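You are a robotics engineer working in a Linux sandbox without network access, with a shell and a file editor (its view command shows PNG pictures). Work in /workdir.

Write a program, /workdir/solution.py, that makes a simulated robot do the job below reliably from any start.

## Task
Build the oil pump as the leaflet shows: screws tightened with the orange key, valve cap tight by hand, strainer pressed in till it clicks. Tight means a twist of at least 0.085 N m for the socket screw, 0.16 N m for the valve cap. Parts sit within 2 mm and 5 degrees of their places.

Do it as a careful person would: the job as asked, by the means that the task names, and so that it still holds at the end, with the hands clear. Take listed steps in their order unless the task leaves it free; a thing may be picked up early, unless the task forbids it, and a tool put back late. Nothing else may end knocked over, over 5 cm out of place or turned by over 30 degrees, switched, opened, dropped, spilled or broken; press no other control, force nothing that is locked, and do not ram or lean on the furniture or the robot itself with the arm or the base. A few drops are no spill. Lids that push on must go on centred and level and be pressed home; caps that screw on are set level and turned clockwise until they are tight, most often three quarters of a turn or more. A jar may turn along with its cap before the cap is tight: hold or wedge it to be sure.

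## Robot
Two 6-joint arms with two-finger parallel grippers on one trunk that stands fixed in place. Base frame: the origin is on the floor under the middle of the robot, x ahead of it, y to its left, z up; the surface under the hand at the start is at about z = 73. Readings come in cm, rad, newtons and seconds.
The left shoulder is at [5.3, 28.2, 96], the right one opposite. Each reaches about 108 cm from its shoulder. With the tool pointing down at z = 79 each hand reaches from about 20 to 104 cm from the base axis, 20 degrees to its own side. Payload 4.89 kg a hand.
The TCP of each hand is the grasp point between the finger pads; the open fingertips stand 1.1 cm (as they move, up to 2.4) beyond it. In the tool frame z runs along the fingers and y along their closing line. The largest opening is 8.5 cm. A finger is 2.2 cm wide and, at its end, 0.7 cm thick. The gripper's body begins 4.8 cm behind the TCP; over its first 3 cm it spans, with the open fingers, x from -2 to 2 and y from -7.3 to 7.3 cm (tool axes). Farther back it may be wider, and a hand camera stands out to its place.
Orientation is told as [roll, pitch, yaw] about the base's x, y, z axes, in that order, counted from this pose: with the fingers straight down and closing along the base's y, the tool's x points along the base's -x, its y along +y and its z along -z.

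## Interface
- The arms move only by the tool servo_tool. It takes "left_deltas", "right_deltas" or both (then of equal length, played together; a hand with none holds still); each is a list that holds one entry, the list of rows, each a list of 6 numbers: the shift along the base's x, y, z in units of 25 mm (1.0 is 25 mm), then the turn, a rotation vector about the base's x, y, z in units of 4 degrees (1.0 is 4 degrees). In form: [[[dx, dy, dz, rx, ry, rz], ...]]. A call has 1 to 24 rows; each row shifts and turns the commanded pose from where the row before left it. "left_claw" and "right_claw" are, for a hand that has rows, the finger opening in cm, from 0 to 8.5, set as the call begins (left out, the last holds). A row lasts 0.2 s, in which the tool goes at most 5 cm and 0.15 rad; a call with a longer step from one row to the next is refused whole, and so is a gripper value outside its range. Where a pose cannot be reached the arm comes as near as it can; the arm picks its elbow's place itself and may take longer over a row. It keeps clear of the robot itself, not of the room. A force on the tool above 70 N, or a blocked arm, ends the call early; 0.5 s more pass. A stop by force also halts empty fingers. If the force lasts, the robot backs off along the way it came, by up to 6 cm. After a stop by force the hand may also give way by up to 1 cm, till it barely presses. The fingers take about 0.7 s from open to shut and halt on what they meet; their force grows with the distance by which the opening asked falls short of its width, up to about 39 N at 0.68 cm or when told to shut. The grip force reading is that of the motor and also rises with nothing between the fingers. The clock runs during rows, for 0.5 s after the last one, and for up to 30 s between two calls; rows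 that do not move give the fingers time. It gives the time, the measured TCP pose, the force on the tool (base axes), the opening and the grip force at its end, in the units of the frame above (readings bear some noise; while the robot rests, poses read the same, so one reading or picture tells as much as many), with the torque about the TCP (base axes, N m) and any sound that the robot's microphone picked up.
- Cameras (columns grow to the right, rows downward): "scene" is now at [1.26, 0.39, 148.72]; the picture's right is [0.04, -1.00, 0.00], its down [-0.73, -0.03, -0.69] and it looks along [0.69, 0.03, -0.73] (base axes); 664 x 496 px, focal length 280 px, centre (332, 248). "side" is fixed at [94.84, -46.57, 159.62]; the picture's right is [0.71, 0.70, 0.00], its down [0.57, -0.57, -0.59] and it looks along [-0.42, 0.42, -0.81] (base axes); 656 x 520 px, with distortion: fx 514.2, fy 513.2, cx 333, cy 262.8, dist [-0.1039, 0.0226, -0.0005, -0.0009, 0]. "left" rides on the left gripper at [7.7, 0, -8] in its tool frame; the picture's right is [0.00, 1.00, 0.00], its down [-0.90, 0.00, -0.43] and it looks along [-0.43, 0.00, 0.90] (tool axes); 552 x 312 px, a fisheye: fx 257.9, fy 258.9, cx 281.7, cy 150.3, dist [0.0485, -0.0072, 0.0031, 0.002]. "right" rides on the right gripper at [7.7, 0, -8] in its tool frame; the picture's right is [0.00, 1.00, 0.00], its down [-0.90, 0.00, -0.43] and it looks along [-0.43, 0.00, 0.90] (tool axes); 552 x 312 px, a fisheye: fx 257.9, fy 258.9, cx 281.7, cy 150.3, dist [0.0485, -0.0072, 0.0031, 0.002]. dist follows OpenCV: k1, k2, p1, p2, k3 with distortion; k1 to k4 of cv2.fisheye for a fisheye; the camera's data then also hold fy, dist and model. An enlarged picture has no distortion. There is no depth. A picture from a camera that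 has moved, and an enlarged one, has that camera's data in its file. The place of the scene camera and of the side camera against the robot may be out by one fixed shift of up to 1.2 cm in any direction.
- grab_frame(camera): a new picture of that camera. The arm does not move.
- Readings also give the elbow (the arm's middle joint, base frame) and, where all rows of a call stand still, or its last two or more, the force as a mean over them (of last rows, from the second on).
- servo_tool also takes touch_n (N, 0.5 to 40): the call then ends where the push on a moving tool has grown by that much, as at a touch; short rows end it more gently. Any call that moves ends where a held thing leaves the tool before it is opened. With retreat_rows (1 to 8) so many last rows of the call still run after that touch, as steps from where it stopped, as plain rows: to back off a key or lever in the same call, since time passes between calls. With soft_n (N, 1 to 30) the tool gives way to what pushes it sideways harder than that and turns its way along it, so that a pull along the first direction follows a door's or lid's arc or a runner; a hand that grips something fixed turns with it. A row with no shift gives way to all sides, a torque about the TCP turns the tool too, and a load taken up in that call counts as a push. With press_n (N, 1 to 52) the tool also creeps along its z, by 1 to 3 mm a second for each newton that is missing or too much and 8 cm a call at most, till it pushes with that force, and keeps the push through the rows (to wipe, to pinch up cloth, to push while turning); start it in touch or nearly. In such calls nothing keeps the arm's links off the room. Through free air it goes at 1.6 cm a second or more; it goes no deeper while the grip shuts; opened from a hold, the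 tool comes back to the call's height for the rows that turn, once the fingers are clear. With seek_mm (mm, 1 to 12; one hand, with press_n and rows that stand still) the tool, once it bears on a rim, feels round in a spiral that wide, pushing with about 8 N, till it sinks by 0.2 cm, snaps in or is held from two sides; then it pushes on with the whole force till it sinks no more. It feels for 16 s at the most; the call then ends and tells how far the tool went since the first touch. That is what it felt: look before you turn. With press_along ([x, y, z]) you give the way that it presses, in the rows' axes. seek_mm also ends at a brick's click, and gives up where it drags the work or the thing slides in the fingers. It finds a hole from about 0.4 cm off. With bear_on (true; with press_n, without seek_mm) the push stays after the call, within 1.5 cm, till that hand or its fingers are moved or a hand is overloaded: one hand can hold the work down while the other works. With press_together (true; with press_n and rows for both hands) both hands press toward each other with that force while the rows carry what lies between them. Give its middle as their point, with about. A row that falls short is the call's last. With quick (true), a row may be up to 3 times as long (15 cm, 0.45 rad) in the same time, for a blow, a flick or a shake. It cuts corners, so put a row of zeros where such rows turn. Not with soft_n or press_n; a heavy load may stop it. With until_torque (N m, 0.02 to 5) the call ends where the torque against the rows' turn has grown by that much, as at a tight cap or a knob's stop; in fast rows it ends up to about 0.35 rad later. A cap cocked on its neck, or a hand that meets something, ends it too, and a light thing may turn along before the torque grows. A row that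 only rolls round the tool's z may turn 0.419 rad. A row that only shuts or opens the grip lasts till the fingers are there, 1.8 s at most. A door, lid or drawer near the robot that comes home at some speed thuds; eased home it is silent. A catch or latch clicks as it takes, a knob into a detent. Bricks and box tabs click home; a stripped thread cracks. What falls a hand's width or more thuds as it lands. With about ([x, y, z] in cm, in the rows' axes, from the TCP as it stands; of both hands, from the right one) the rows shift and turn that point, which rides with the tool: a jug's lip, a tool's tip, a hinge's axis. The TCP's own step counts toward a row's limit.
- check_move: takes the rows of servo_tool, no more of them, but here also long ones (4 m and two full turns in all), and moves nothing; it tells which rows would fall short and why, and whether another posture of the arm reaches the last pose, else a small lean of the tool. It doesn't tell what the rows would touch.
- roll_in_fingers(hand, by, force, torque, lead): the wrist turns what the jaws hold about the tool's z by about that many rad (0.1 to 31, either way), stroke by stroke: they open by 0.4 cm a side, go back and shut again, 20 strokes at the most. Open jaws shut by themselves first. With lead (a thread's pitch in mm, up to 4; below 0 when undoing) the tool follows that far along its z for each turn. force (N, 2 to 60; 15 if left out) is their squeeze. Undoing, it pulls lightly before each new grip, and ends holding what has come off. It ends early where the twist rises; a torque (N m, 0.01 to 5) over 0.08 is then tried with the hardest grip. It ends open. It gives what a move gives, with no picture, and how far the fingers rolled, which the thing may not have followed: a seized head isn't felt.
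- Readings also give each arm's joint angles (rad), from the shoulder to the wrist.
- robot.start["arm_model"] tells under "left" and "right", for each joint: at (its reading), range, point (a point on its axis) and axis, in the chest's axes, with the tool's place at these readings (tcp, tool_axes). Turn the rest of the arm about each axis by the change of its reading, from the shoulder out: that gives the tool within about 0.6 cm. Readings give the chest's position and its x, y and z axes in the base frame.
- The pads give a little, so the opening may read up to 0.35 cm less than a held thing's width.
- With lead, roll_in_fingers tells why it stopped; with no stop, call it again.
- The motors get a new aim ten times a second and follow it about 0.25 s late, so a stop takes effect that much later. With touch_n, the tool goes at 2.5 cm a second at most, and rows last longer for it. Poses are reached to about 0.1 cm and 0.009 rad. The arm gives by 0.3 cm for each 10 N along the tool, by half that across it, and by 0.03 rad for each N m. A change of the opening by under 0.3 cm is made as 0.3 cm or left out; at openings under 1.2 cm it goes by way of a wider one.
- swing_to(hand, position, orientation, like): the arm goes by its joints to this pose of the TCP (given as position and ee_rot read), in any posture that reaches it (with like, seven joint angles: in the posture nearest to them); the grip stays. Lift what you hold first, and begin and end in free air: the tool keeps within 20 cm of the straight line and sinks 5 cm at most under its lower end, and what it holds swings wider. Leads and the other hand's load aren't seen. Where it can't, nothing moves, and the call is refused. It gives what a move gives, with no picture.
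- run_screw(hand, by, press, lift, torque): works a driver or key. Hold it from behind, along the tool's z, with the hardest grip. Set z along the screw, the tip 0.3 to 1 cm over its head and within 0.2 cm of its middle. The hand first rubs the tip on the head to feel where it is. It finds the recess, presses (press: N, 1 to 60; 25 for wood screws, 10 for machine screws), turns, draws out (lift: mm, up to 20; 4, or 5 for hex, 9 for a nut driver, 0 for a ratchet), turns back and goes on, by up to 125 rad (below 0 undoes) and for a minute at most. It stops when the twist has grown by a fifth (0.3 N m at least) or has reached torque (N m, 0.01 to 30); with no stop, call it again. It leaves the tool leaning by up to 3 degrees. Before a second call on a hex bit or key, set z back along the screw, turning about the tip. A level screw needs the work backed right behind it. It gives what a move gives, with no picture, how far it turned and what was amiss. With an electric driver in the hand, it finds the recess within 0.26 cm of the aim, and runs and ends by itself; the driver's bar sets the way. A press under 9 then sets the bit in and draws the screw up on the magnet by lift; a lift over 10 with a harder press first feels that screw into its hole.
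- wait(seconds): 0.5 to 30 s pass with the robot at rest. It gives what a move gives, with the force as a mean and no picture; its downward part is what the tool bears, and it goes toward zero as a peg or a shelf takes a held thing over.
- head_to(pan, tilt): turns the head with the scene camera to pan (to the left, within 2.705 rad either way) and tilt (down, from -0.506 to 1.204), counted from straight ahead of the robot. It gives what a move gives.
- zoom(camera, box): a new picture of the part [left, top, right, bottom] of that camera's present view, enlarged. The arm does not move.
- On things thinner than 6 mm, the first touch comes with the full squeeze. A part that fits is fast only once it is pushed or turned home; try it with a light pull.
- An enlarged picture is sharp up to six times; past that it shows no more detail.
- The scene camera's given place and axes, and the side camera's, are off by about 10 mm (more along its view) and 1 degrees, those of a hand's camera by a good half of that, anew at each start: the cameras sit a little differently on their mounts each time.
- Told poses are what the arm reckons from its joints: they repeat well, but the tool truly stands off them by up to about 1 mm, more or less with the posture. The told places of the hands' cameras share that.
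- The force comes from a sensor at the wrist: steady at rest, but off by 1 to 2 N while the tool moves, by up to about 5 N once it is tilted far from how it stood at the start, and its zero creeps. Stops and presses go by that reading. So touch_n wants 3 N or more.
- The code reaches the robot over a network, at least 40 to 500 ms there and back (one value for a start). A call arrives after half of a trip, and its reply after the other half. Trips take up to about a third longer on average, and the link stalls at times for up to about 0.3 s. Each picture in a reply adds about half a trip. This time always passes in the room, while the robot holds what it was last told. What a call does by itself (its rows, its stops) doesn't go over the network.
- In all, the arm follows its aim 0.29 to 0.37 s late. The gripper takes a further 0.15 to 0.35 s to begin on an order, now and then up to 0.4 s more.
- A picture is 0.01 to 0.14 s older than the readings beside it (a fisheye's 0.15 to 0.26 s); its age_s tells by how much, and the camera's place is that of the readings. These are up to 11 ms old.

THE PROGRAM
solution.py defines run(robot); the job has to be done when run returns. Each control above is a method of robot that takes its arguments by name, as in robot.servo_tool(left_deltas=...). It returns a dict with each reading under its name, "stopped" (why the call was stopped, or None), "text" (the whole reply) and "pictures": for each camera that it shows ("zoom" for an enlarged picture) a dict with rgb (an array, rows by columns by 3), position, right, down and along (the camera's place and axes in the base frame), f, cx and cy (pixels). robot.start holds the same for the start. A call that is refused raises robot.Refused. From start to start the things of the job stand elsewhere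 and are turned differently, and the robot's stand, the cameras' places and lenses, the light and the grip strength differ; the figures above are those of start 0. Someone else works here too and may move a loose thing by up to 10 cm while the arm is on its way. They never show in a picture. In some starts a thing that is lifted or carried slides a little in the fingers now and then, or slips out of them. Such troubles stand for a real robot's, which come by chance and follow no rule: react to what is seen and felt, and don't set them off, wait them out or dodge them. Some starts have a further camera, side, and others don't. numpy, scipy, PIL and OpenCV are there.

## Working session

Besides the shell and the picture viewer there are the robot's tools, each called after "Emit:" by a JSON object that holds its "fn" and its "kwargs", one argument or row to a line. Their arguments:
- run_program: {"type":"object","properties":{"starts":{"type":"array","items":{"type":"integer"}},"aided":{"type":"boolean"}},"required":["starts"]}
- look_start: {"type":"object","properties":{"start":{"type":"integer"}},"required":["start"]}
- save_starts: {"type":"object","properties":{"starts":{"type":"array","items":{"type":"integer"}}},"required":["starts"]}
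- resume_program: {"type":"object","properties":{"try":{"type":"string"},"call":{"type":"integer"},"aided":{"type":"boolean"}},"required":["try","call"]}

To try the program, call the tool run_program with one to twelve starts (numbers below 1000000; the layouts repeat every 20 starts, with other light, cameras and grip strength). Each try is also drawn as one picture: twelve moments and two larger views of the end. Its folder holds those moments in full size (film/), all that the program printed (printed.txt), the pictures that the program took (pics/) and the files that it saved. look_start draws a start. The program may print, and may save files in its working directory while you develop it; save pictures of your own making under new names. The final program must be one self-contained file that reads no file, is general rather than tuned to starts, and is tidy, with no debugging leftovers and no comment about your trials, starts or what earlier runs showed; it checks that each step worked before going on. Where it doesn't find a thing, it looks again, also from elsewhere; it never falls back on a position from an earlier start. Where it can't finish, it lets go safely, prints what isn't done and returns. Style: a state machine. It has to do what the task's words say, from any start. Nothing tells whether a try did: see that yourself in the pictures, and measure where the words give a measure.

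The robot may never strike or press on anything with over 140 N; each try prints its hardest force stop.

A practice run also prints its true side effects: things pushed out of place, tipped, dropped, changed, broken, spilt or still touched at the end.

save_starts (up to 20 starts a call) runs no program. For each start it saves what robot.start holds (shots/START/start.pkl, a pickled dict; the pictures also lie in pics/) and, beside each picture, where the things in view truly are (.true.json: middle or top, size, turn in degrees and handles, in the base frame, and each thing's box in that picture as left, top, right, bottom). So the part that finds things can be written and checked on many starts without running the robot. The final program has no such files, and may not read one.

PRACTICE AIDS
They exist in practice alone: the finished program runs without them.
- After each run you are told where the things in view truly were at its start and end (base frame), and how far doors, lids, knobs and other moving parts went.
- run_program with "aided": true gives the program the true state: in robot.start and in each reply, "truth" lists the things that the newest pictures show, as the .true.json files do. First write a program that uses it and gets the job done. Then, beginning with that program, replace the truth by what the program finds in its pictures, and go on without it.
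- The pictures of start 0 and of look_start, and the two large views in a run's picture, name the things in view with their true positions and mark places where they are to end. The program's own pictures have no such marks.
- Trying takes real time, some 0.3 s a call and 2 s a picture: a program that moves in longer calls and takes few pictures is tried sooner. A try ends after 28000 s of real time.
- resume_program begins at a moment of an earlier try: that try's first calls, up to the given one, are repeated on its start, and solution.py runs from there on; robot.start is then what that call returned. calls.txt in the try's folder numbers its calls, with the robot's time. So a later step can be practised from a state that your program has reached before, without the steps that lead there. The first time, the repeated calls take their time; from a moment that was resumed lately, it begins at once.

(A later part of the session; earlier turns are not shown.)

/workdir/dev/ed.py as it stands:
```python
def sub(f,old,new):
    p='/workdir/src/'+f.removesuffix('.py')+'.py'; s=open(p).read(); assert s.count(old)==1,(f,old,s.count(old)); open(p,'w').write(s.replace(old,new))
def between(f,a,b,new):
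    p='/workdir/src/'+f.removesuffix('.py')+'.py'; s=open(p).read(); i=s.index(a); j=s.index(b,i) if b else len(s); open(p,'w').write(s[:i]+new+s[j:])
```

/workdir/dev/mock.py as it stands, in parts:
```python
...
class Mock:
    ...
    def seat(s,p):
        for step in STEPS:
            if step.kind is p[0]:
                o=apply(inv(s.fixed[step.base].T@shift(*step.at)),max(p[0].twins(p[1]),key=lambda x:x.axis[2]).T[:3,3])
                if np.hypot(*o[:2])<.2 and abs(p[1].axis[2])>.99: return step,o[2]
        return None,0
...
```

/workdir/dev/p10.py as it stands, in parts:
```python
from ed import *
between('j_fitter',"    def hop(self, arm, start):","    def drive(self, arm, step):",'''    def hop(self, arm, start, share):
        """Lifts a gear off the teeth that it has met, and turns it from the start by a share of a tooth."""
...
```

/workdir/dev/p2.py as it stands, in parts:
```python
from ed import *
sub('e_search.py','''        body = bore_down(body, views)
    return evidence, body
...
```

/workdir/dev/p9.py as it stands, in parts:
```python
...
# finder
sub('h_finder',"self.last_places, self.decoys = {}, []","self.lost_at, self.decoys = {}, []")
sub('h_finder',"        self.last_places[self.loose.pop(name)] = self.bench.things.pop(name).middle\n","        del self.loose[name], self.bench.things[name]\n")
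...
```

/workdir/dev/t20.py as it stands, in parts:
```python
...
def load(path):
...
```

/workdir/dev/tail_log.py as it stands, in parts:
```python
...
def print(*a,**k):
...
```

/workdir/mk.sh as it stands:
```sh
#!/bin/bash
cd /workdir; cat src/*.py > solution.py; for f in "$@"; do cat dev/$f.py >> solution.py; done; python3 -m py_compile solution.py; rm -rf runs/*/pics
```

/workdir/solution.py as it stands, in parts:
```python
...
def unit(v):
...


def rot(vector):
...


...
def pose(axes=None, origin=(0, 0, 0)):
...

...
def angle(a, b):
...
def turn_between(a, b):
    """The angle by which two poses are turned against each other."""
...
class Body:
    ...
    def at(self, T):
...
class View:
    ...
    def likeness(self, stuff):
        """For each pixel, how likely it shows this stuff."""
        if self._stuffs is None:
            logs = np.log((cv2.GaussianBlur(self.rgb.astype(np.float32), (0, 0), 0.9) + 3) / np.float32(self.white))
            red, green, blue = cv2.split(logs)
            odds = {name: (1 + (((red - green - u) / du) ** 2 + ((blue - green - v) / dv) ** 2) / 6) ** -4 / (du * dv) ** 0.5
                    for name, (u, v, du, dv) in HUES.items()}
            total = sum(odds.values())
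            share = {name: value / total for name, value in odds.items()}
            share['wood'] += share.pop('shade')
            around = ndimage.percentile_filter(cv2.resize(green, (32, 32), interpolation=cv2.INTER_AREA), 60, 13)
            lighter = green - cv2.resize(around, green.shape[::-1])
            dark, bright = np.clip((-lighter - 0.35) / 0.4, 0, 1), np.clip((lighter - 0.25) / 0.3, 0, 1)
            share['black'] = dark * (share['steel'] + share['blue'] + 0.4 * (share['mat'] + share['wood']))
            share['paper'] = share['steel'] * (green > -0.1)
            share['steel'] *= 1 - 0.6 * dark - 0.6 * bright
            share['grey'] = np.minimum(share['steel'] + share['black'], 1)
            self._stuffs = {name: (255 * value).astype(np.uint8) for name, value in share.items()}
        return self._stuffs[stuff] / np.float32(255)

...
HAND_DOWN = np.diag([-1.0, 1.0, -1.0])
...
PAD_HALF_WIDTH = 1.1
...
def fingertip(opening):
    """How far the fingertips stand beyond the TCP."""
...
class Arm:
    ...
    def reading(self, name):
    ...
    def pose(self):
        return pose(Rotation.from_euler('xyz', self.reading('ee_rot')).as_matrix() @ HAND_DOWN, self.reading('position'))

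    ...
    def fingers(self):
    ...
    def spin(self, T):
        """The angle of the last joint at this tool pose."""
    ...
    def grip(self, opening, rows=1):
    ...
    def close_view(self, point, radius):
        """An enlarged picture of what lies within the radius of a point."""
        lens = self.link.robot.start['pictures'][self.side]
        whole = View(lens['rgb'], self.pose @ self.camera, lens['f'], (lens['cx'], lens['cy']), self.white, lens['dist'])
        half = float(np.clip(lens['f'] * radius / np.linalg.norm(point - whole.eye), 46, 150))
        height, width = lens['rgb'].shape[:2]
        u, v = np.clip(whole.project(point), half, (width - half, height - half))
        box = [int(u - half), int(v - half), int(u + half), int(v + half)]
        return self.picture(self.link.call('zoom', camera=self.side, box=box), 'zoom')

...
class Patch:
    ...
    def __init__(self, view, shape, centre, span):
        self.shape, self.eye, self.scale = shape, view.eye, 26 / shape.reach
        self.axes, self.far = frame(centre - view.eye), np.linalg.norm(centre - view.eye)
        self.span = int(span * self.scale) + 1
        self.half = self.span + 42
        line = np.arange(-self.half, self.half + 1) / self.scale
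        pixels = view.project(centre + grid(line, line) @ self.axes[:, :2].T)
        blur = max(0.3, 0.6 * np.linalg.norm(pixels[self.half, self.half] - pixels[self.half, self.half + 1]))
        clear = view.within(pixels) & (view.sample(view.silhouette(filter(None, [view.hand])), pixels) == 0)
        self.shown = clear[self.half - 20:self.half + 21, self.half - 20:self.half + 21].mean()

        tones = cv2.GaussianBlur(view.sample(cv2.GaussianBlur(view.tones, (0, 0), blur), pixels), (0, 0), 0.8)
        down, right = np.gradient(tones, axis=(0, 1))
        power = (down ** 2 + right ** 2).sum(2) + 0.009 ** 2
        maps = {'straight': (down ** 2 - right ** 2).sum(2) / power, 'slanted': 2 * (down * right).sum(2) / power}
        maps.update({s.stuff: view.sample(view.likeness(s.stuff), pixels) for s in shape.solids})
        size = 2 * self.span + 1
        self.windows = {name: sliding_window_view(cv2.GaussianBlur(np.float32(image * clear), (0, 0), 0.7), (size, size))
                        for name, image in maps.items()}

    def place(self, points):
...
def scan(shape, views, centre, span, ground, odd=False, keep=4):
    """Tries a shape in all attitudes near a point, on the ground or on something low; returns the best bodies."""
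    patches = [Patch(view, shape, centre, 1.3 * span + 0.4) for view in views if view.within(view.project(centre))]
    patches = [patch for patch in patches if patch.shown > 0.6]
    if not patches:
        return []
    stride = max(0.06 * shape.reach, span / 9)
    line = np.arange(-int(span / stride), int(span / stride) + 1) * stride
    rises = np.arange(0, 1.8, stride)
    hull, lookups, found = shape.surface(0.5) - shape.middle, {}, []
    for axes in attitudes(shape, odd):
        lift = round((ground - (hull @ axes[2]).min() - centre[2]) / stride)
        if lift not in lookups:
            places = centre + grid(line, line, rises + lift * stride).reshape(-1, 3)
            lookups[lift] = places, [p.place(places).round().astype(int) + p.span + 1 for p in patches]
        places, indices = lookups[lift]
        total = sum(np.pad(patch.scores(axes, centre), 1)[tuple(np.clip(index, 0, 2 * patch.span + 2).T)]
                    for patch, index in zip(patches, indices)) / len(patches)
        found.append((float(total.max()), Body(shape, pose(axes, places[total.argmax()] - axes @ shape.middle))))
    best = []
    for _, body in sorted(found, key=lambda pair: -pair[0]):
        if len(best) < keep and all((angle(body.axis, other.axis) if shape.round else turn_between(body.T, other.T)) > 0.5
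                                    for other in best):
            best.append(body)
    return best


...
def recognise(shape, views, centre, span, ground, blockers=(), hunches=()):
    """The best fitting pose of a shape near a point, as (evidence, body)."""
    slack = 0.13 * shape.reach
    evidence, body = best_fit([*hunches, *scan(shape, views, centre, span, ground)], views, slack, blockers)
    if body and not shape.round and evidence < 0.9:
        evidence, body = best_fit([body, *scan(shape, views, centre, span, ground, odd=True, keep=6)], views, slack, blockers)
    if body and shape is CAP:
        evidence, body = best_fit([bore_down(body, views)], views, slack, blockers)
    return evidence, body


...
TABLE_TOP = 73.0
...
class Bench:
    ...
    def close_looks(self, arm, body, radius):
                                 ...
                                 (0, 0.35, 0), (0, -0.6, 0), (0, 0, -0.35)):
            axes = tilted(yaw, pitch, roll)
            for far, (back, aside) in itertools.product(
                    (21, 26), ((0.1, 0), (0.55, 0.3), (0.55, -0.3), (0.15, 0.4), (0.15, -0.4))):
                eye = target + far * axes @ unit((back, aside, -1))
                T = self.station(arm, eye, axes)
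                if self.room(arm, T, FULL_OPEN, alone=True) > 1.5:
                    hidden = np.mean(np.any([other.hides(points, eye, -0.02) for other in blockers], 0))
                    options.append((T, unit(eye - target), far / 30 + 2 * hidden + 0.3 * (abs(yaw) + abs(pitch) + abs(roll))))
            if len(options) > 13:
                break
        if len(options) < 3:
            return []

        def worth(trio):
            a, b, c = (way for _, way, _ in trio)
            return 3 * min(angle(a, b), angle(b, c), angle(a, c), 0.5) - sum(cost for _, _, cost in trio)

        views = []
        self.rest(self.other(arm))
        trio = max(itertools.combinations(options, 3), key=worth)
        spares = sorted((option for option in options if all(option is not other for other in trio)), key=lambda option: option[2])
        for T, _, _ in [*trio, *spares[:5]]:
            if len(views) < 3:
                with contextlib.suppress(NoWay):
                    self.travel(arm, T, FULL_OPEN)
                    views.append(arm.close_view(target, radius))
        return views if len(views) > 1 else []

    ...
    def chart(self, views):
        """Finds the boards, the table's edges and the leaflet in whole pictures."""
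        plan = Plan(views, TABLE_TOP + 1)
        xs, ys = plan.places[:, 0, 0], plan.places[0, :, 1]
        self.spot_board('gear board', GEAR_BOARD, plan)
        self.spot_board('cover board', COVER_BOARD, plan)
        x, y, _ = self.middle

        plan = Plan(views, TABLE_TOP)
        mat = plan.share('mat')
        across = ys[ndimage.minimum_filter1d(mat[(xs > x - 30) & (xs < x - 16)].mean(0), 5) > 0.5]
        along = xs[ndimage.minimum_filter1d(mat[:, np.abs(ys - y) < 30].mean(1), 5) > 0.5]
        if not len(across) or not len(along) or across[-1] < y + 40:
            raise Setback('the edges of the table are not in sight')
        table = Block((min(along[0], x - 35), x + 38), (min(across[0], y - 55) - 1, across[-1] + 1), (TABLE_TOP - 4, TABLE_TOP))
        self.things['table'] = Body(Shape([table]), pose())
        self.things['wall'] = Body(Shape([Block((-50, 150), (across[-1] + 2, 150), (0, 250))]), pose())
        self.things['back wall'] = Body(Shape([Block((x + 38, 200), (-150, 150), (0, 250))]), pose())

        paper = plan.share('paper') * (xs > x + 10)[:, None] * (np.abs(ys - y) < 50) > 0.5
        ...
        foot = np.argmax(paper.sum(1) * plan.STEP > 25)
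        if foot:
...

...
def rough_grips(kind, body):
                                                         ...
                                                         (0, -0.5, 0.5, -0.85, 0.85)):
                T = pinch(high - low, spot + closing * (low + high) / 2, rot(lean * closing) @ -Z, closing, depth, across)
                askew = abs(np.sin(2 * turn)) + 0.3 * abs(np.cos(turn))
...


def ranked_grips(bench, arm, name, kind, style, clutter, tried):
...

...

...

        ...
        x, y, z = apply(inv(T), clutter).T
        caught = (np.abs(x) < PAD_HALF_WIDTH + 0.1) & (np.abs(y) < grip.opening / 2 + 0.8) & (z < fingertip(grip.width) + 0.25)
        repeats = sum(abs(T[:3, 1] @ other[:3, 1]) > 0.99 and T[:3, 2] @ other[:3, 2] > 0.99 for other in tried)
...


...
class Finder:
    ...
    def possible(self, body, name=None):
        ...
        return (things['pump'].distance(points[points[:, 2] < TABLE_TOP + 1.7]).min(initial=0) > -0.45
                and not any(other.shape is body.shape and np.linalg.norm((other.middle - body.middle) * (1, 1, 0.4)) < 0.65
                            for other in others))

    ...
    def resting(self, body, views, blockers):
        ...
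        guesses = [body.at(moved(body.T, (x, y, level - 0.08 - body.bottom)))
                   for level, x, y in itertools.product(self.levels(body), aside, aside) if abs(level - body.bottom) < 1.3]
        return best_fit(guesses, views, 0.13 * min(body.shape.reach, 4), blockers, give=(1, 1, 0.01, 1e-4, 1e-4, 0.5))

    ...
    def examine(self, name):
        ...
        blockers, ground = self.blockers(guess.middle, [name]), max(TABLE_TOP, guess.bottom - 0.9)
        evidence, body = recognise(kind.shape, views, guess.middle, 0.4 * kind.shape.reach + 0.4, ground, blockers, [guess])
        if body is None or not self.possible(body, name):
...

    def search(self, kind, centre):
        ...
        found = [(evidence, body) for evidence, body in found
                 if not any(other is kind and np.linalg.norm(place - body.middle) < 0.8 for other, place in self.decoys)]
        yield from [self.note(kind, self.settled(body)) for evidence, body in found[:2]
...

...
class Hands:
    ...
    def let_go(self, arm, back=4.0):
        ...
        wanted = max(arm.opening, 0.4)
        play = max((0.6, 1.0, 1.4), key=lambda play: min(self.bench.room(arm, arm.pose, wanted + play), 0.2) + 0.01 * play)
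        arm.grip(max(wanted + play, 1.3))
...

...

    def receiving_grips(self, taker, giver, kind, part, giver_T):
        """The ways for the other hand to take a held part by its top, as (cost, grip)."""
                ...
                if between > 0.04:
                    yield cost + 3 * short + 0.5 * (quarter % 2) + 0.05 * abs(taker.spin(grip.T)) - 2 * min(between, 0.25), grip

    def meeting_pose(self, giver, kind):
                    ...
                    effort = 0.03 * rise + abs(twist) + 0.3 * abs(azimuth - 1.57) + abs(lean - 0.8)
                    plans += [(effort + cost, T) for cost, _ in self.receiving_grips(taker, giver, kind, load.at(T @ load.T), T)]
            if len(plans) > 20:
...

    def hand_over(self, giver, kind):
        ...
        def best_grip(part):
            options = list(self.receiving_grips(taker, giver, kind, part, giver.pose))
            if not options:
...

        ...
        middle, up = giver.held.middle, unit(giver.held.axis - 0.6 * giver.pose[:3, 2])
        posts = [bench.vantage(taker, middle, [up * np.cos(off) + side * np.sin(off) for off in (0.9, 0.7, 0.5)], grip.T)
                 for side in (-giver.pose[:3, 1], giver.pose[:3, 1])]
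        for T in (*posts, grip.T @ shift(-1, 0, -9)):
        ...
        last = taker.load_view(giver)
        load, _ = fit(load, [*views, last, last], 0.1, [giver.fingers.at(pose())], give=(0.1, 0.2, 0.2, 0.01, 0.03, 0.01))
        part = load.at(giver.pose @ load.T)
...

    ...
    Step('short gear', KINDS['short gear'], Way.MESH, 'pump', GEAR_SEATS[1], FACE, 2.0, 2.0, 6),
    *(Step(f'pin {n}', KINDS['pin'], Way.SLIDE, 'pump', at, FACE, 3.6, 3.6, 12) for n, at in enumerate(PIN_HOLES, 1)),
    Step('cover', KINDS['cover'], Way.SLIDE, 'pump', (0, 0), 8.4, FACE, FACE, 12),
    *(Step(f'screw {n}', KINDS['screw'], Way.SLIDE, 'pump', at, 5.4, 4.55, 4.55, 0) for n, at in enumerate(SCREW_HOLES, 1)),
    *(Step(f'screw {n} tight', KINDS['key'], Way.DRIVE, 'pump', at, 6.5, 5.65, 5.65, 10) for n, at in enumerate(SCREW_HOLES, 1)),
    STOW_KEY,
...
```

```bash
cd /workdir/dev; python3 - <<'E'
from ed import *
sub('i_hands',"def receiving_grips(self, taker, giver, kind,","def receiving_grips(self, taker, kind,")
sub('i_hands',"self.receiving_grips(taker, giver, kind, load.at","self.receiving_grips(taker, kind, load.at")
sub('i_hands',"self.receiving_grips(taker, giver, kind, part,","self.receiving_grips(taker, kind, part,")
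E
cd ..; ./mk.sh; cp solution.py /tmp/before.py; cd dev; python3 - <<'E'
from ed import *
def wrap(f,before,after,indent): sub(f,before+' '+after,before+'\n'+' '*indent+after)
sub('c_vision',"            odds = {name: (1 + (((red - green - u) / du) ** 2 + ((blue - green - v) / dv) ** 2) / 6) ** -4 / (du * dv) ** 0.5\n                    for","            odds = {name: (1 + (((red - green - u) / du) ** 2 + ((blue - green - v) / dv) ** 2) / 6) ** -4\n                    / (du * dv) ** 0.5 for")
wrap('d_arm',".as_matrix() @ HAND_DOWN,","self.reading('position'))",20)
wrap('d_arm',"(lens['cx'], lens['cy']),","self.white, lens['dist'])",21)
sub('e_search',"""        self.windows = {name: sliding_window_view(cv2.GaussianBlur(np.float32(image * clear), (0, 0), 0.7), (size, size))
                        for name, image in maps.items()}""","""        self.windows = {
            name: sliding_window_view(cv2.GaussianBlur(np.float32(image * clear), (0, 0), 0.7), (size, size))
            for name, image in maps.items()}""")
sub('e_search',"""all((angle(body.axis, other.axis) if shape.round else turn_between(body.T, other.T)) > 0.5
                                    for other in best):""","""all(
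                (angle(body.axis, other.axis) if shape.round else turn_between(body.T, other.T)) > 0.5
                for other in best):""")
wrap('e_search',"odd=True, keep=6)],","views, slack, blockers)",34)
wrap('f_bench',"options.append((T, unit(eye - target),","far / 30",36)
wrap('f_bench',"for other in trio)),","key=lambda option: option[2])",24)
wrap('f_bench',"across[-1] + 1),","(TABLE_TOP - 4, TABLE_TOP))",22)
wrap('g_grips',"rot(lean * closing) @ -Z,","closing, depth, across)",26)
sub('g_grips',"caught = (np.abs(x) < PAD_HALF_WIDTH + 0.1) & (np.abs(y) < grip.opening / 2 + 0.8) & (z < fingertip(grip.width) + 0.25)","caught = ((np.abs(x) < PAD_HALF_WIDTH + 0.1) & (np.abs(y) < grip.opening / 2 + 0.8)\n                  & (z < fingertip(grip.width) + 0.25))")
sub('h_finder',"""any(other.shape is body.shape and np.linalg.norm((other.middle - body.middle) * (1, 1, 0.4)) < 0.65
                            for other in others))""","""any(other.shape is body.shape
                            and np.linalg.norm((other.middle - body.middle) * (1, 1, 0.4)) < 0.65 for other in others))""")
wrap('h_finder',"aside, aside)","if abs(level",19)
wrap('h_finder',"0.4 * kind.shape.reach + 0.4,","ground, blockers, [guess])",35)
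wrap('h_finder',"np.linalg.norm(place - body.middle) < 0.8","for other, place",28)
wrap('i_hands',"play = max((0.6, 1.0, 1.4),","key=lambda",19)
sub('i_hands',"yield cost + 3 * short + 0.5 * (quarter % 2) + 0.05 * abs(taker.spin(grip.T)) - 2 * min(between, 0.25), grip","yield (cost + 3 * short + 0.5 * (quarter % 2) + 0.05 * abs(taker.spin(grip.T))\n                           - 2 * min(between, 0.25)), grip")
wrap('i_hands',"plans += [(effort + cost, T)","for cost, _",30)
sub('i_hands',"""for off in (0.9, 0.7, 0.5)], grip.T)
                 for side""","""for off in (0.9, 0.7, 0.5)],
                               grip.T) for side""")
wrap('i_hands',"[giver.fingers.at(pose())],","give=(0.1, 0.2",22)
wrap('j_fitter',"5.4, 4.55, 4.55, 0)","for n, at",6)
wrap('j_fitter',"6.5, 5.65, 5.65, 10)","for n, at",6)
E
cd ..; ./mk.sh; python3 -c "
import ast
print(ast.dump(ast.parse(open('/tmp/before.py').read()))==ast.dump(ast.parse(open('solution.py').read())))"; awk 'length>120{print FILENAME":"FNR": "$0}' src/*.py; cd dev; export OMP_NUM_THREADS=1 OPENBLAS_NUM_THREADS=1; (timeout 300 python3 mock.py 0 0 1 12 > /tmp/m1.txt 2>&1 &) ; timeout 300 python3 mock.py 0.5 3 16:7 4:8; cat /tmp/m1.txt
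```

```text
True
== 16 7 OK 2081s 880 calls 344 pics cpu 54 {'hand_over': 9, 'lay_down': 2, 'measure': 2, 'find': 20}
     screw 2 PICK: (moved) screw 
     screw 1 tight MEASURE: (slip) key 
     screw 1 tight MEASURE: setback the right arm was stopped: the held thing left 
     spring HAND_OVER: (slip) spring 
     spring HAND_OVER: setback the left arm was stopped: the held thing left 
     spring PICK: (moved) spring 
     spring PICK: setback the part is no longer where it was 
     strainer PICK: (moved) strainer x2
     strainer PICK: setback the part is no longer where it was x2
== 4 8 OK 1931s 808 calls 323 pics cpu 47 {'hand_over': 5, 'lay_down': 2, 'measure': 1, 'find': 20}
     screw 2 PICK: (moved) screw x5
     screw 2 PICK: setback the part is no longer where it was x4
     valve cap PICK: (moved) cap 
     valve cap PICK: setback the part is no longer where it was 
== 1 0 OK 1730s 648 calls 237 pics cpu 40 {'hand_over': 6, 'lay_down': 1, 'measure': 1, 'find': 14}
== 12 0 OK 1726s 658 calls 237 pics cpu 37 {'hand_over': 4, 'lay_down': 3, 'measure': 1, 'find': 16}
```

```bash
cd /workdir; rm -rf src_v18; cp -r src src_v18; ./mk.sh; cp solution.py /workdir/dev/solution_v18.py; tail -4 solution.py; md5sum solution.py; pgrep -fa "mock.py"
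```

```text
def run(robot):
    Job(robot).run()
f33704b1d8648913100deb776ae7e7b6  solution.py
```

Emit:
{"fn": "run_program", "kwargs": {
  "starts": [103,104,105,108,110,111,114,115,118,119]
}}

```text
start 103: the program ran to its end; ended at 2101 s after 882 calls; force stops 0; side effects: none; picture: runs/018_start103/film.png
truly, at the start (base frame, cm): oil pump middle [66.2, 3.3, 76.0], turned -7.0 degrees; long-shafted pump gear middle [83.0, 20.6, 77.1], turned 180.0 degrees; short-shafted pump gear middle [61.8, 15.2, 76.0], turned -44.0 degrees; locating pin middle [63.1, -27.4, 75.1], turned 31.0 degrees; locating pin middle [72.0, -35.7, 75.1], turned 138.0 degrees; pump cover middle [78.3, -13.2, 74.9], turned -174.0 degrees; relief plunger middle [79.6, 14.7, 76.1], turned -20.0 degrees; relief spring middle [60.7, 33.0, 75.5], turned 11.0 degrees; socket screw middle [68.8, -20.6, 74.3], turned 46.0 degrees; socket screw middle [70.5, -27.3, 74.3], turned -20.0 degrees; socket screw middle [61.2, -40.8, 73.4], turned -127.0 degrees; valve cap middle [84.4, 29.7, 74.8], turned 94.0 degrees; oil strainer middle [75.7, 34.9, 75.9], turned -152.0 degrees; pump gear parts board middle [71.2, 24.3, 74.0], turned -89.0 degrees; t-handled hex key middle [77.1, -30.8, 79.0], turned -87.0 degrees; pump cover parts board middle [72.7, -24.0, 75.4], turned -87.0 degrees
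truly, at the end (base frame, cm): oil pump middle [66.2, 3.3, 76.0], turned -7.0 degrees; long-shafted pump gear middle [64.7, 3.5, 78.2], turned -171.0 degrees; short-shafted pump gear middle [67.7, 3.1, 77.1], turned -45.0 degrees; locating pin middle [70.0, 4.7, 77.8], turned 28.0 degrees; locating pin middle [62.9, 5.6, 77.8], turned 146.0 degrees; pump cover middle [66.2, 3.3, 78.2], turned -7.0 degrees; relief plunger middle [59.9, 4.1, 78.0], turned -36.0 degrees; relief spring middle [59.8, 4.1, 78.8], turned -18.0 degrees; socket screw middle [69.7, 0.9, 78.0], turned -114.0 degrees; socket screw middle [62.2, 1.9, 78.0], turned 14.0 degrees; socket screw middle [66.5, 5.5, 78.0], turned -35.0 degrees; valve cap middle [59.8, 4.1, 79.5], turned 82.0 degrees; oil strainer middle [72.7, 2.5, 79.4], turned 177.0 degrees; t-handled hex key middle [76.8, -30.9, 79.0], turned -87.0 degrees; pump gear parts board middle [71.2, 24.3, 74.0], turned -89.0 degrees; yellow test lead middle [70.3, -48.0, 73.3]
screw 1 tight: the right arm was stopped: stopped in row 10 (right hand): the held thing left the tool; the commanded pose is now the measured one
screw 1 tight: the hands met before the part was between the fingers
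screw 1 tight: the hands met before the part was between the fingers
key back in its post: the part is not at its place
screw 2 tight: the screw did not turn on: the bit has found no recess
The pump is built.

start 104: the program ran to its end; ended at 1810 s after 698 calls; force stops 0; side effects: none; picture: runs/018_start104/film.png
truly, at the start (base frame, cm): oil pump middle [63.1, 7.1, 76.0], turned -169.0 degrees; long-shafted pump gear middle [79.4, 38.6, 77.1], turned -158.0 degrees; short-shafted pump gear middle [66.5, 48.2, 75.1], turned 15.0 degrees; locating pin middle [57.9, -16.5, 74.2], turned 108.0 degrees; locating pin middle [77.9, -2.7, 74.2], turned -90.0 degrees; pump cover middle [60.3, -9.6, 74.8], turned -9.0 degrees; relief plunger middle [76.9, 48.9, 73.5], turned 154.0 degrees; relief spring middle [73.4, 47.8, 73.5], turned 0.0 degrees; socket screw middle [68.5, -15.2, 74.3], turned -12.0 degrees; socket screw middle [65.3, -19.7, 74.3], turned 17.0 degrees; socket screw middle [70.8, -24.6, 74.3], turned -148.0 degrees; valve cap middle [79.4, 28.3, 75.2], turned 18.0 degrees; oil strainer middle [69.2, 32.7, 75.9], turned 104.0 degrees; t-handled hex key middle [75.0, -24.0, 79.0], turned -90.0 degrees; pump cover parts board middle [71.0, -17.0, 75.4], turned -90.0 degrees; pump gear parts board middle [68.3, 33.3, 74.0], turned -89.0 degrees
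truly, at the end (base frame, cm): oil pump middle [63.1, 7.1, 76.0], turned -169.0 degrees; long-shafted pump gear middle [64.6, 7.4, 78.2], turned 149.0 degrees; short-shafted pump gear middle [61.6, 6.8, 77.1], turned 1.0 degrees; locating pin middle [60.0, 4.6, 77.8], turned 113.0 degrees; locating pin middle [67.0, 6.0, 77.8], turned -99.0 degrees; pump cover middle [63.1, 7.1, 78.2], turned -168.0 degrees; relief plunger middle [69.3, 8.4, 78.0], turned 15.0 degrees; relief spring middle [69.3, 8.4, 78.8], turned -36.0 degrees; socket screw middle [59.0, 8.2, 78.0], turned -62.0 degrees; socket screw middle [63.5, 5.0, 78.0], turned -34.0 degrees; socket screw middle [66.4, 9.8, 78.0], turned 69.0 degrees; valve cap middle [69.4, 8.4, 79.5], turned 0.0 degrees; oil strainer middle [56.6, 5.8, 79.4], turned 84.0 degrees; pump gear parts board middle [68.3, 33.3, 74.0], turned -89.0 degrees; t-handled hex key middle [75.0, -23.9, 79.0], turned -89.0 degrees; yellow test lead middle [70.3, -38.0, 73.3]
long gear: the load has slipped from the left hand
The pump is built.

start 105: the program ran to its end; ended at 1688 s after 666 calls; force stops 0; side effects: none; picture: runs/018_start105/film.png
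truly, at the start (base frame, cm): oil pump middle [57.0, 13.5, 76.0], turned -90.0 degrees; long-shafted pump gear middle [68.5, 51.2, 77.1], turned 29.0 degrees; short-shafted pump gear middle [63.2, 36.2, 76.0], turned -173.0 degrees; locating pin middle [50.2, -26.5, 74.2], turned -90.0 degrees; locating pin middle [51.1, -20.0, 75.1], turned -5.0 degrees; pump cover middle [70.0, -8.3, 75.0], turned 97.0 degrees; relief plunger middle [56.1, 25.2, 75.2], turned -21.0 degrees; relief spring middle [47.7, 35.8, 74.6], turned -164.0 degrees; socket screw middle [52.2, -14.0, 74.3], turned -49.0 degrees; socket screw middle [59.3, -18.6, 74.3], turned 150.0 degrees; socket screw middle [56.4, -27.1, 73.4], turned -98.0 degrees; valve cap middle [70.4, 42.6, 75.2], turned -143.0 degrees; oil strainer middle [56.2, 53.2, 75.0], turned -8.0 degrees; t-handled hex key middle [64.6, -17.9, 79.0], turned -94.0 degrees; pump gear parts board middle [61.0, 39.0, 74.0], turned -90.0 degrees; pump cover parts board middle [61.0, -10.7, 75.4], turned -94.0 degrees
truly, at the end (base frame, cm): oil pump middle [57.0, 13.5, 76.0], turned -90.0 degrees; long-shafted pump gear middle [57.0, 15.0, 78.2], turned -3.0 degrees; short-shafted pump gear middle [57.0, 12.0, 77.1], turned 90.0 degrees; locating pin middle [58.9, 9.9, 77.8], turned 0.0 degrees; locating pin middle [58.9, 17.1, 77.8], turned 75.0 degrees; pump cover middle [57.0, 13.5, 78.2], turned -90.0 degrees; relief plunger middle [57.0, 19.9, 78.0], turned -30.0 degrees; relief spring middle [57.0, 19.9, 78.8], turned 173.0 degrees; socket screw middle [55.1, 9.7, 78.0], turned -20.0 degrees; socket screw middle [55.1, 17.3, 78.0], turned 132.0 degrees; socket screw middle [59.2, 13.5, 78.0], turned -28.0 degrees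; valve cap middle [57.0, 19.9, 79.5], turned -125.0 degrees; oil strainer middle [57.0, 6.9, 79.4], turned -63.0 degrees; yellow test lead middle [60.3, -33.0, 73.3]; t-handled hex key middle [64.6, -17.8, 79.0], turned -95.0 degrees; blue test lead middle [60.3, -39.0, 73.3]
screw 1: the right arm was stopped: stopped in row 9 (right hand): the held thing left the tool; the commanded pose is now the measured one
screw 1 tight: the screw did not turn on: the bit has found no recess
The pump is built.

start 108: the program ran to its end; ended at 1935 s after 814 calls; force stops 0; side effects: none; picture: runs/018_start108/film.png
truly, at the start (base frame, cm): oil pump middle [65.8, 0.4, 76.0], turned 86.0 degrees; long-shafted pump gear middle [69.4, 38.7, 76.2], turned 165.0 degrees; short-shafted pump gear middle [76.7, 17.6, 76.0], turned -52.0 degrees; locating pin middle [65.3, -26.1, 75.1], turned -8.0 degrees; locating pin middle [67.9, -41.6, 74.2], turned -154.0 degrees; pump cover middle [73.7, -23.2, 75.3], turned -161.0 degrees; relief plunger middle [60.8, 12.1, 76.1], turned -29.0 degrees; relief spring middle [84.1, 19.1, 74.6], turned 98.0 degrees; socket screw middle [57.4, -22.4, 73.4], turned 61.0 degrees; socket screw middle [65.2, -31.4, 74.3], turned 106.0 degrees; socket screw middle [61.1, -36.4, 74.3], turned 79.0 degrees; valve cap middle [70.8, 21.6, 75.2], turned 116.0 degrees; oil strainer middle [82.6, 28.8, 75.9], turned -154.0 degrees; t-handled hex key middle [75.0, -34.0, 79.0], turned -90.0 degrees; pump gear parts board middle [71.0, 24.0, 74.0], turned -90.0 degrees; pump cover parts board middle [71.0, -27.0, 75.4], turned -90.0 degrees
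truly, at the end (base frame, cm): oil pump middle [65.7, 0.4, 76.0], turned 85.0 degrees; long-shafted pump gear middle [65.6, -1.1, 78.2], turned 132.0 degrees; short-shafted pump gear middle [65.9, 1.9, 77.1], turned -122.0 degrees; locating pin middle [64.1, 4.2, 77.8], turned 78.0 degrees; locating pin middle [63.5, -3.0, 77.8], turned -61.0 degrees; pump cover middle [65.8, 0.4, 78.2], turned 85.0 degrees; relief plunger middle [65.2, -6.0, 78.0], turned -42.0 degrees; relief spring middle [65.2, -5.9, 78.8], turned 72.0 degrees; socket screw middle [67.3, -3.6, 78.0], turned -98.0 degrees; socket screw middle [63.5, 0.6, 78.0], turned -65.0 degrees; socket screw middle [67.9, 4.0, 78.0], turned 21.0 degrees; valve cap middle [65.2, -6.0, 79.5], turned 161.0 degrees; oil strainer middle [66.3, 7.0, 79.4], turned -179.0 degrees; t-handled hex key middle [75.0, -34.2, 79.0], turned -89.0 degrees; pump gear parts board middle [71.0, 24.0, 74.0], turned -90.0 degrees; pump cover parts board middle [71.0, -27.1, 75.4], turned -90.0 degrees
screw 2: the part leaves the other hand no room
screw 2: the hands cannot meet
screw 1 tight: the screw did not turn on: the bit has found no recess
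screw 2 tight: the screw did not turn on: the bit has found no recess
valve cap: the load has slipped from the left hand
The pump is built.

start 110: the program ran to its end; ended at 1809 s after 755 calls; force stops 0; side effects: none; picture: runs/018_start110/film.png
truly, at the start (base frame, cm): oil pump middle [56.2, 3.6, 76.0], turned -112.0 degrees; long-shafted pump gear middle [53.5, 30.5, 76.2], turned -22.0 degrees; short-shafted pump gear middle [55.0, 40.5, 76.0], turned -17.0 degrees; locating pin middle [56.5, -31.4, 75.1], turned 73.0 degrees; locating pin middle [73.2, -7.2, 74.2], turned 51.0 degrees; pump cover middle [71.0, -19.3, 75.3], turned 171.0 degrees; relief plunger middle [77.7, 25.4, 76.1], turned 58.0 degrees; relief spring middle [71.9, 28.1, 75.5], turned -135.0 degrees; socket screw middle [56.4, -19.6, 74.3], turned 36.0 degrees; socket screw middle [55.8, -25.9, 74.3], turned 33.0 degrees; socket screw middle [63.6, -32.8, 74.3], turned 82.0 degrees; valve cap middle [75.8, 33.0, 75.2], turned 103.0 degrees; oil strainer middle [71.9, 39.2, 75.9], turned 76.0 degrees; t-handled hex key middle [70.0, -29.0, 79.0], turned -90.0 degrees; pump gear parts board middle [66.7, 29.0, 74.0], turned -86.0 degrees; pump cover parts board middle [66.0, -22.0, 75.4], turned -90.0 degrees
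truly, at the end (base frame, cm): oil pump middle [56.0, 3.7, 76.0], turned -111.0 degrees; long-shafted pump gear middle [56.6, 5.1, 78.2], turned -45.0 degrees; short-shafted pump gear middle [55.5, 2.3, 77.1], turned -123.0 degrees; locating pin middle [56.5, -0.3, 77.8], turned 144.0 degrees; locating pin middle [59.1, 6.4, 77.8], turned 103.0 degrees; pump cover middle [56.0, 3.7, 78.2], turned -111.0 degrees; relief plunger middle [58.3, 9.7, 78.0], turned 42.0 degrees; relief spring middle [58.3, 9.7, 78.8], turned -143.0 degrees; socket screw middle [52.9, 0.8, 78.0], turned 20.0 degrees; socket screw middle [58.1, 2.9, 78.0], turned -68.0 degrees; socket screw middle [55.6, 7.9, 78.0], turned -118.0 degrees; valve cap middle [58.3, 9.7, 79.5], turned 111.0 degrees; oil strainer middle [53.7, -2.5, 79.4], turned 35.0 degrees; t-handled hex key middle [69.9, -29.0, 79.0], turned -90.0 degrees; yellow test lead middle [65.3, -43.0, 73.3]; pump gear parts board middle [66.7, 29.0, 74.0], turned -86.0 degrees
looking round: the left camera does not make out the pump
screw 3: the load has slipped from the left hand
screw 3 tight: the screw did not turn on: too slow
screw 3 tight: the screw did not turn on: too slow
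key back in its post: the part is not at its place
The pump is built.

start 111: the program ran to its end; ended at 1823 s after 841 calls; force stops 0; side effects: none; picture: runs/018_start111/film.png
truly, at the start (base frame, cm): oil pump middle [66.9, 9.4, 76.0], turned 71.0 degrees; long-shafted pump gear middle [73.9, 37.7, 77.1], turned 173.0 degrees; short-shafted pump gear middle [84.6, 26.4, 76.0], turned 12.0 degrees; locating pin middle [67.1, -7.5, 75.1], turned 153.0 degrees; locating pin middle [74.9, -18.6, 75.1], turned 48.0 degrees; pump cover middle [80.7, -7.0, 75.2], turned 17.0 degrees; relief plunger middle [72.7, 45.5, 76.1], turned 21.0 degrees; relief spring middle [64.8, 42.6, 75.5], turned -144.0 degrees; socket screw middle [73.3, -12.7, 74.3], turned 80.0 degrees; socket screw middle [76.9, -24.7, 74.3], turned -39.0 degrees; socket screw middle [62.9, -30.1, 73.4], turned 93.0 degrees; valve cap middle [86.1, 40.4, 75.2], turned -15.0 degrees; oil strainer middle [85.2, 48.1, 75.9], turned 174.0 degrees; t-handled hex key middle [82.1, -23.1, 79.0], turned -86.0 degrees; pump cover parts board middle [77.6, -16.4, 75.4], turned -86.0 degrees; yellow test lead middle [75.3, -38.0, 73.3]
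truly, at the end (base frame, cm): oil pump middle [66.9, 9.4, 76.0], turned 71.0 degrees; long-shafted pump gear middle [66.4, 7.9, 78.2], turned 148.0 degrees; short-shafted pump gear middle [67.4, 10.8, 77.1], turned -133.0 degrees; locating pin middle [66.3, 13.4, 77.8], turned -162.0 degrees; locating pin middle [63.9, 6.6, 77.8], turned 114.0 degrees; pump cover middle [66.9, 9.3, 78.2], turned 71.0 degrees; relief plunger middle [64.8, 3.4, 78.0], turned -16.0 degrees; relief spring middle [64.9, 3.4, 78.8], turned 174.0 degrees; socket screw middle [64.8, 10.1, 78.0], turned -56.0 degrees; socket screw middle [67.5, 5.2, 78.0], turned -55.0 degrees; socket screw middle [69.9, 12.4, 78.0], turned -10.0 degrees; valve cap middle [64.8, 3.3, 79.5], turned -12.0 degrees; oil strainer middle [69.0, 15.7, 79.4], turned 149.0 degrees
short gear: the part is no longer where it was
key back in its post: the part is not at its place
key back in its post: the part is not at its place
key back in its post: the part is not at its place
The pump is built.

start 114: the program ran to its end; ended at 3967 s after 2325 calls; force stops 0; side effects: none; picture: runs/018_start114/film.png
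truly, at the start (base frame, cm): oil pump middle [69.6, 3.1, 76.0], turned 13.0 degrees; long-shafted pump gear middle [68.6, 30.6, 77.1], turned 111.0 degrees; short-shafted pump gear middle [64.2, 14.7, 75.1], turned -121.0 degrees; locating pin middle [57.6, -27.4, 74.2], turned 109.0 degrees; locating pin middle [69.4, -31.4, 75.1], turned 174.0 degrees; pump cover middle [80.0, -18.3, 75.0], turned 17.0 degrees; relief plunger middle [68.0, 22.8, 76.1], turned -16.0 degrees; relief spring middle [70.4, 14.9, 74.6], turned -166.0 degrees; socket screw middle [71.1, -18.7, 74.3], turned -130.0 degrees; socket screw middle [69.6, -25.4, 74.3], turned 102.0 degrees; socket screw middle [72.1, -29.0, 74.3], turned -48.0 degrees; valve cap middle [84.4, 29.9, 74.5], turned 89.0 degrees; oil strainer middle [73.5, 41.5, 75.9], turned -19.0 degrees; pump gear parts board middle [69.5, 30.5, 74.0], turned -86.0 degrees; t-handled hex key middle [75.0, -29.0, 79.0], turned -90.0 degrees; pump cover parts board middle [71.0, -22.0, 75.4], turned -90.0 degrees
truly, at the end (base frame, cm): oil pump middle [69.5, 3.2, 76.0], turned 13.0 degrees; long-shafted pump gear middle [68.1, 2.8, 78.2], turned 88.0 degrees; short-shafted pump gear middle [71.0, 3.5, 77.1], turned -114.0 degrees; locating pin middle [72.6, 5.8, 77.8], turned 125.0 degrees; locating pin middle [65.6, 4.2, 77.8], turned -176.0 degrees; pump cover middle [69.6, 3.1, 78.2], turned 13.0 degrees; relief plunger middle [63.3, 1.8, 78.0], turned -37.0 degrees; relief spring middle [63.3, 1.8, 78.8], turned -175.0 degrees; socket screw middle [66.2, 0.5, 78.0], turned -118.0 degrees; socket screw middle [73.7, 2.2, 78.0], turned -8.0 degrees; socket screw middle [69.0, 5.3, 78.0], turned -14.0 degrees; valve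 cap middle [63.3, 1.8, 79.5], turned 14.0 degrees; oil strainer middle [76.0, 4.6, 79.4], turned 36.0 degrees; t-handled hex key middle [75.0, -28.5, 79.0], turned -88.0 degrees; pump gear parts board middle [69.5, 30.5, 74.0], turned -86.0 degrees; yellow test lead middle [70.3, -43.0, 73.3]
screw 3: the part is no longer where it was
screw 3: the part is no longer where it was
screw 2 tight: the screw did not turn on: the bit has found no recess
strainer: the pump is not where it was
strainer: no click was heard
strainer: the pump is not where it was
The pump is built.

start 115: the program ran to its end; ended at 2053 s after 785 calls; force stops 0; side effects: none; picture: runs/018_start115/film.png
truly, at the start (base frame, cm): oil pump middle [67.0, -1.5, 76.0], turned -90.0 degrees; long-shafted pump gear middle [57.7, 17.6, 76.2], turned 86.0 degrees; short-shafted pump gear middle [75.0, 33.2, 76.0], turned 70.0 degrees; locating pin middle [76.7, -40.8, 74.2], turned -63.0 degrees; locating pin middle [68.9, -18.8, 75.1], turned 172.0 degrees; pump cover middle [79.7, -21.5, 75.0], turned 38.0 degrees; relief plunger middle [68.4, 22.5, 76.1], turned 44.0 degrees; relief spring middle [84.1, 20.1, 74.6], turned -99.0 degrees; socket screw middle [70.5, -23.4, 74.3], turned 12.0 degrees; socket screw middle [61.1, -31.8, 74.3], turned -24.0 degrees; socket screw middle [60.7, -37.0, 74.3], turned -106.0 degrees; valve cap middle [76.2, 22.4, 75.2], turned -63.0 degrees; oil strainer middle [82.2, 27.5, 75.9], turned -169.0 degrees; t-handled hex key middle [75.0, -34.0, 79.0], turned -90.0 degrees; pump gear parts board middle [71.0, 24.0, 74.0], turned -90.0 degrees; pump cover parts board middle [71.0, -27.0, 75.4], turned -90.0 degrees
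truly, at the end (base frame, cm): oil pump middle [67.0, -1.5, 76.0], turned -90.0 degrees; long-shafted pump gear middle [67.0, 0.1, 78.2], turned 87.0 degrees; short-shafted pump gear middle [67.0, -3.0, 77.1], turned 38.0 degrees; locating pin middle [68.9, -5.1, 77.8], turned -117.0 degrees; locating pin middle [68.9, 2.1, 77.8], turned -108.0 degrees; pump cover middle [67.0, -1.5, 78.2], turned -90.0 degrees; relief plunger middle [67.0, 5.0, 78.0], turned 29.0 degrees; relief spring middle [66.9, 5.0, 78.8], turned -119.0 degrees; socket screw middle [65.1, 2.3, 78.0], turned -83.0 degrees; socket screw middle [65.1, -5.3, 78.0], turned -15.0 degrees; socket screw middle [69.2, -1.5, 78.0], turned -42.0 degrees; valve cap middle [67.0, 4.9, 79.5], turned -14.0 degrees; oil strainer middle [67.0, -8.1, 79.4], turned 162.0 degrees; t-handled hex key middle [75.0, -34.0, 79.0], turned -90.0 degrees; pump gear parts board middle [71.0, 24.0, 74.0], turned -90.0 degrees; pump cover parts board middle [71.0, -27.0, 75.4], turned -90.0 degrees
short gear: the part is not at its place
screw 1 tight: the screw did not turn on: the bit has found no recess
screw 1 tight: the screw did not turn on: the bit has found no recess
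screw 2 tight: the screw did not turn on: the bit has found no recess
The pump is built.

start 118: the program ran to its end; ended at 1988 s after 887 calls; force stops 0; side effects: none; picture: runs/018_start118/film.png
truly, at the start (base frame, cm): oil pump middle [59.8, 4.1, 76.0], turned 33.0 degrees; long-shafted pump gear middle [55.6, 34.7, 77.1], turned -13.0 degrees; short-shafted pump gear middle [52.9, 21.8, 75.1], turned -83.0 degrees; locating pin middle [53.3, -35.3, 74.2], turned -84.0 degrees; locating pin middle [63.9, -12.5, 75.1], turned -101.0 degrees; pump cover middle [74.3, -19.3, 75.1], turned -148.0 degrees; relief plunger middle [56.3, 43.1, 75.2], turned 154.0 degrees; relief spring middle [74.2, 14.1, 74.6], turned 82.0 degrees; socket screw middle [50.6, -21.3, 73.4], turned 126.0 degrees; socket screw middle [56.7, -29.0, 74.3], turned -7.0 degrees; socket screw middle [56.3, -31.9, 74.3], turned -4.0 degrees; valve cap middle [77.3, 32.4, 75.2], turned 17.0 degrees; oil strainer middle [67.1, 38.5, 75.9], turned -169.0 degrees; t-handled hex key middle [70.0, -29.0, 79.0], turned -90.0 degrees; pump gear parts board middle [66.0, 29.0, 74.0], turned -90.0 degrees; pump cover parts board middle [66.0, -22.0, 75.4], turned -90.0 degrees
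truly, at the end (base frame, cm): oil pump middle [59.8, 4.1, 76.0], turned 33.0 degrees; long-shafted pump gear middle [58.5, 3.3, 78.2], turned -43.0 degrees; short-shafted pump gear middle [61.1, 4.9, 77.1], turned -56.0 degrees; locating pin middle [61.8, 7.7, 77.8], turned -35.0 degrees; locating pin middle [55.7, 3.7, 77.8], turned -84.0 degrees; pump cover middle [59.8, 4.1, 78.2], turned 33.0 degrees; relief plunger middle [54.4, 0.7, 78.0], turned 110.0 degrees; relief spring middle [54.4, 0.6, 78.8], turned 63.0 degrees; socket screw middle [57.6, 0.5, 78.0], turned 20.0 degrees; socket screw middle [64.0, 4.6, 78.0], turned -27.0 degrees; socket screw middle [58.6, 6.0, 78.0], turned 25.0 degrees; valve cap middle [54.4, 0.7, 79.5], turned -19.0 degrees; oil strainer middle [65.3, 7.7, 79.4], turned 160.0 degrees; t-handled hex key middle [70.5, -29.3, 79.0], turned -89.0 degrees; pump gear parts board middle [66.0, 29.0, 74.0], turned -90.0 degrees; yellow test lead middle [65.3, -43.0, 73.3]
key back in its post: the right arm was stopped: stopped in row 16 (right hand): the held thing left the tool; the commanded pose is now the measured one
key back in its post: the part is not at its place
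The pump is built.

start 119: the program ran to its end; ended at 2550 s after 1191 calls; force stops 0; side effects: none; picture: runs/018_start119/film.png
truly, at the start (base frame, cm): oil pump middle [61.1, -9.6, 76.0], turned -22.0 degrees; long-shafted pump gear middle [49.7, 15.5, 77.1], turned -69.0 degrees; short-shafted pump gear middle [47.6, 31.7, 76.0], turned -46.0 degrees; locating pin middle [50.4, -30.8, 75.1], turned 38.0 degrees; locating pin middle [50.9, -20.8, 75.1], turned 48.0 degrees; pump cover middle [62.7, -26.2, 75.3], turned -170.0 degrees; relief plunger middle [74.2, 19.7, 75.2], turned 166.0 degrees; relief spring middle [68.6, 5.6, 74.6], turned 131.0 degrees; socket screw middle [48.2, -33.4, 73.9], turned 159.0 degrees; socket screw middle [59.0, -37.8, 74.3], turned -74.0 degrees; socket screw middle [57.0, -42.5, 74.3], turned -15.0 degrees; valve cap middle [71.8, 15.8, 75.2], turned -34.0 degrees; oil strainer middle [67.3, 29.1, 75.9], turned -3.0 degrees; t-handled hex key middle [65.0, -39.0, 79.0], turned -90.0 degrees; yellow test lead middle [60.3, -53.0, 73.3]; blue test lead middle [60.3, -59.0, 73.3]
truly, at the end (base frame, cm): oil pump middle [61.1, -9.6, 76.0], turned -22.0 degrees; long-shafted pump gear middle [59.7, -9.0, 78.2], turned -87.0 degrees; short-shafted pump gear middle [62.5, -10.2, 77.1], turned -84.0 degrees; locating pin middle [65.2, -9.2, 77.8], turned 18.0 degrees; locating pin middle [58.5, -6.5, 77.8], turned 19.0 degrees; pump cover middle [61.1, -9.6, 78.2], turned -23.0 degrees; relief plunger middle [55.2, -7.1, 78.0], turned 131.0 degrees; relief spring middle [55.2, -7.1, 78.8], turned 117.0 degrees; socket screw middle [61.9, -7.5, 78.0], turned 165.0 degrees; socket screw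 middle [56.9, -9.9, 78.0], turned 30.0 degrees; socket screw middle [63.9, -12.8, 78.0], turned 42.0 degrees; valve cap middle [55.2, -7.1, 79.5], turned -48.0 degrees; oil strainer middle [67.2, -12.1, 79.4], turned -31.0 degrees; t-handled hex key middle [64.8, -39.1, 79.0], turned -93.0 degrees; pump gear parts board middle [60.0, 21.3, 74.0], turned -86.0 degrees; pump cover parts board middle [60.8, -32.0, 75.4], turned -91.0 degrees
cover: the right arm was stopped: stopped in row 17 (right hand): the held thing left the tool; the commanded pose is now the measured one
cover: the right arm was stopped: stopped in row 4 (right hand): the held thing left the tool; the commanded pose is now the measured one
screw 1: the load has slipped from the left hand
screw 2: the hands cannot meet
screw 2: the right arm was stopped: stopped in row 4 (right hand): the held thing left the tool; the commanded pose is now the measured one
screw 2: the load has slipped from the right hand
key back in its post: the right arm was stopped: stopped in row 15 (right hand): the held thing left the tool; the commanded pose is now the measured one
key back in its post: the load has slipped from the right hand
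key back in its post: the part is not at its place
key back in its post: the part is not at its place
valve cap: the left arm was stopped: stopped in row 7 (left hand): the held thing left the tool; the commanded pose is now the measured one
The pump is built.
```

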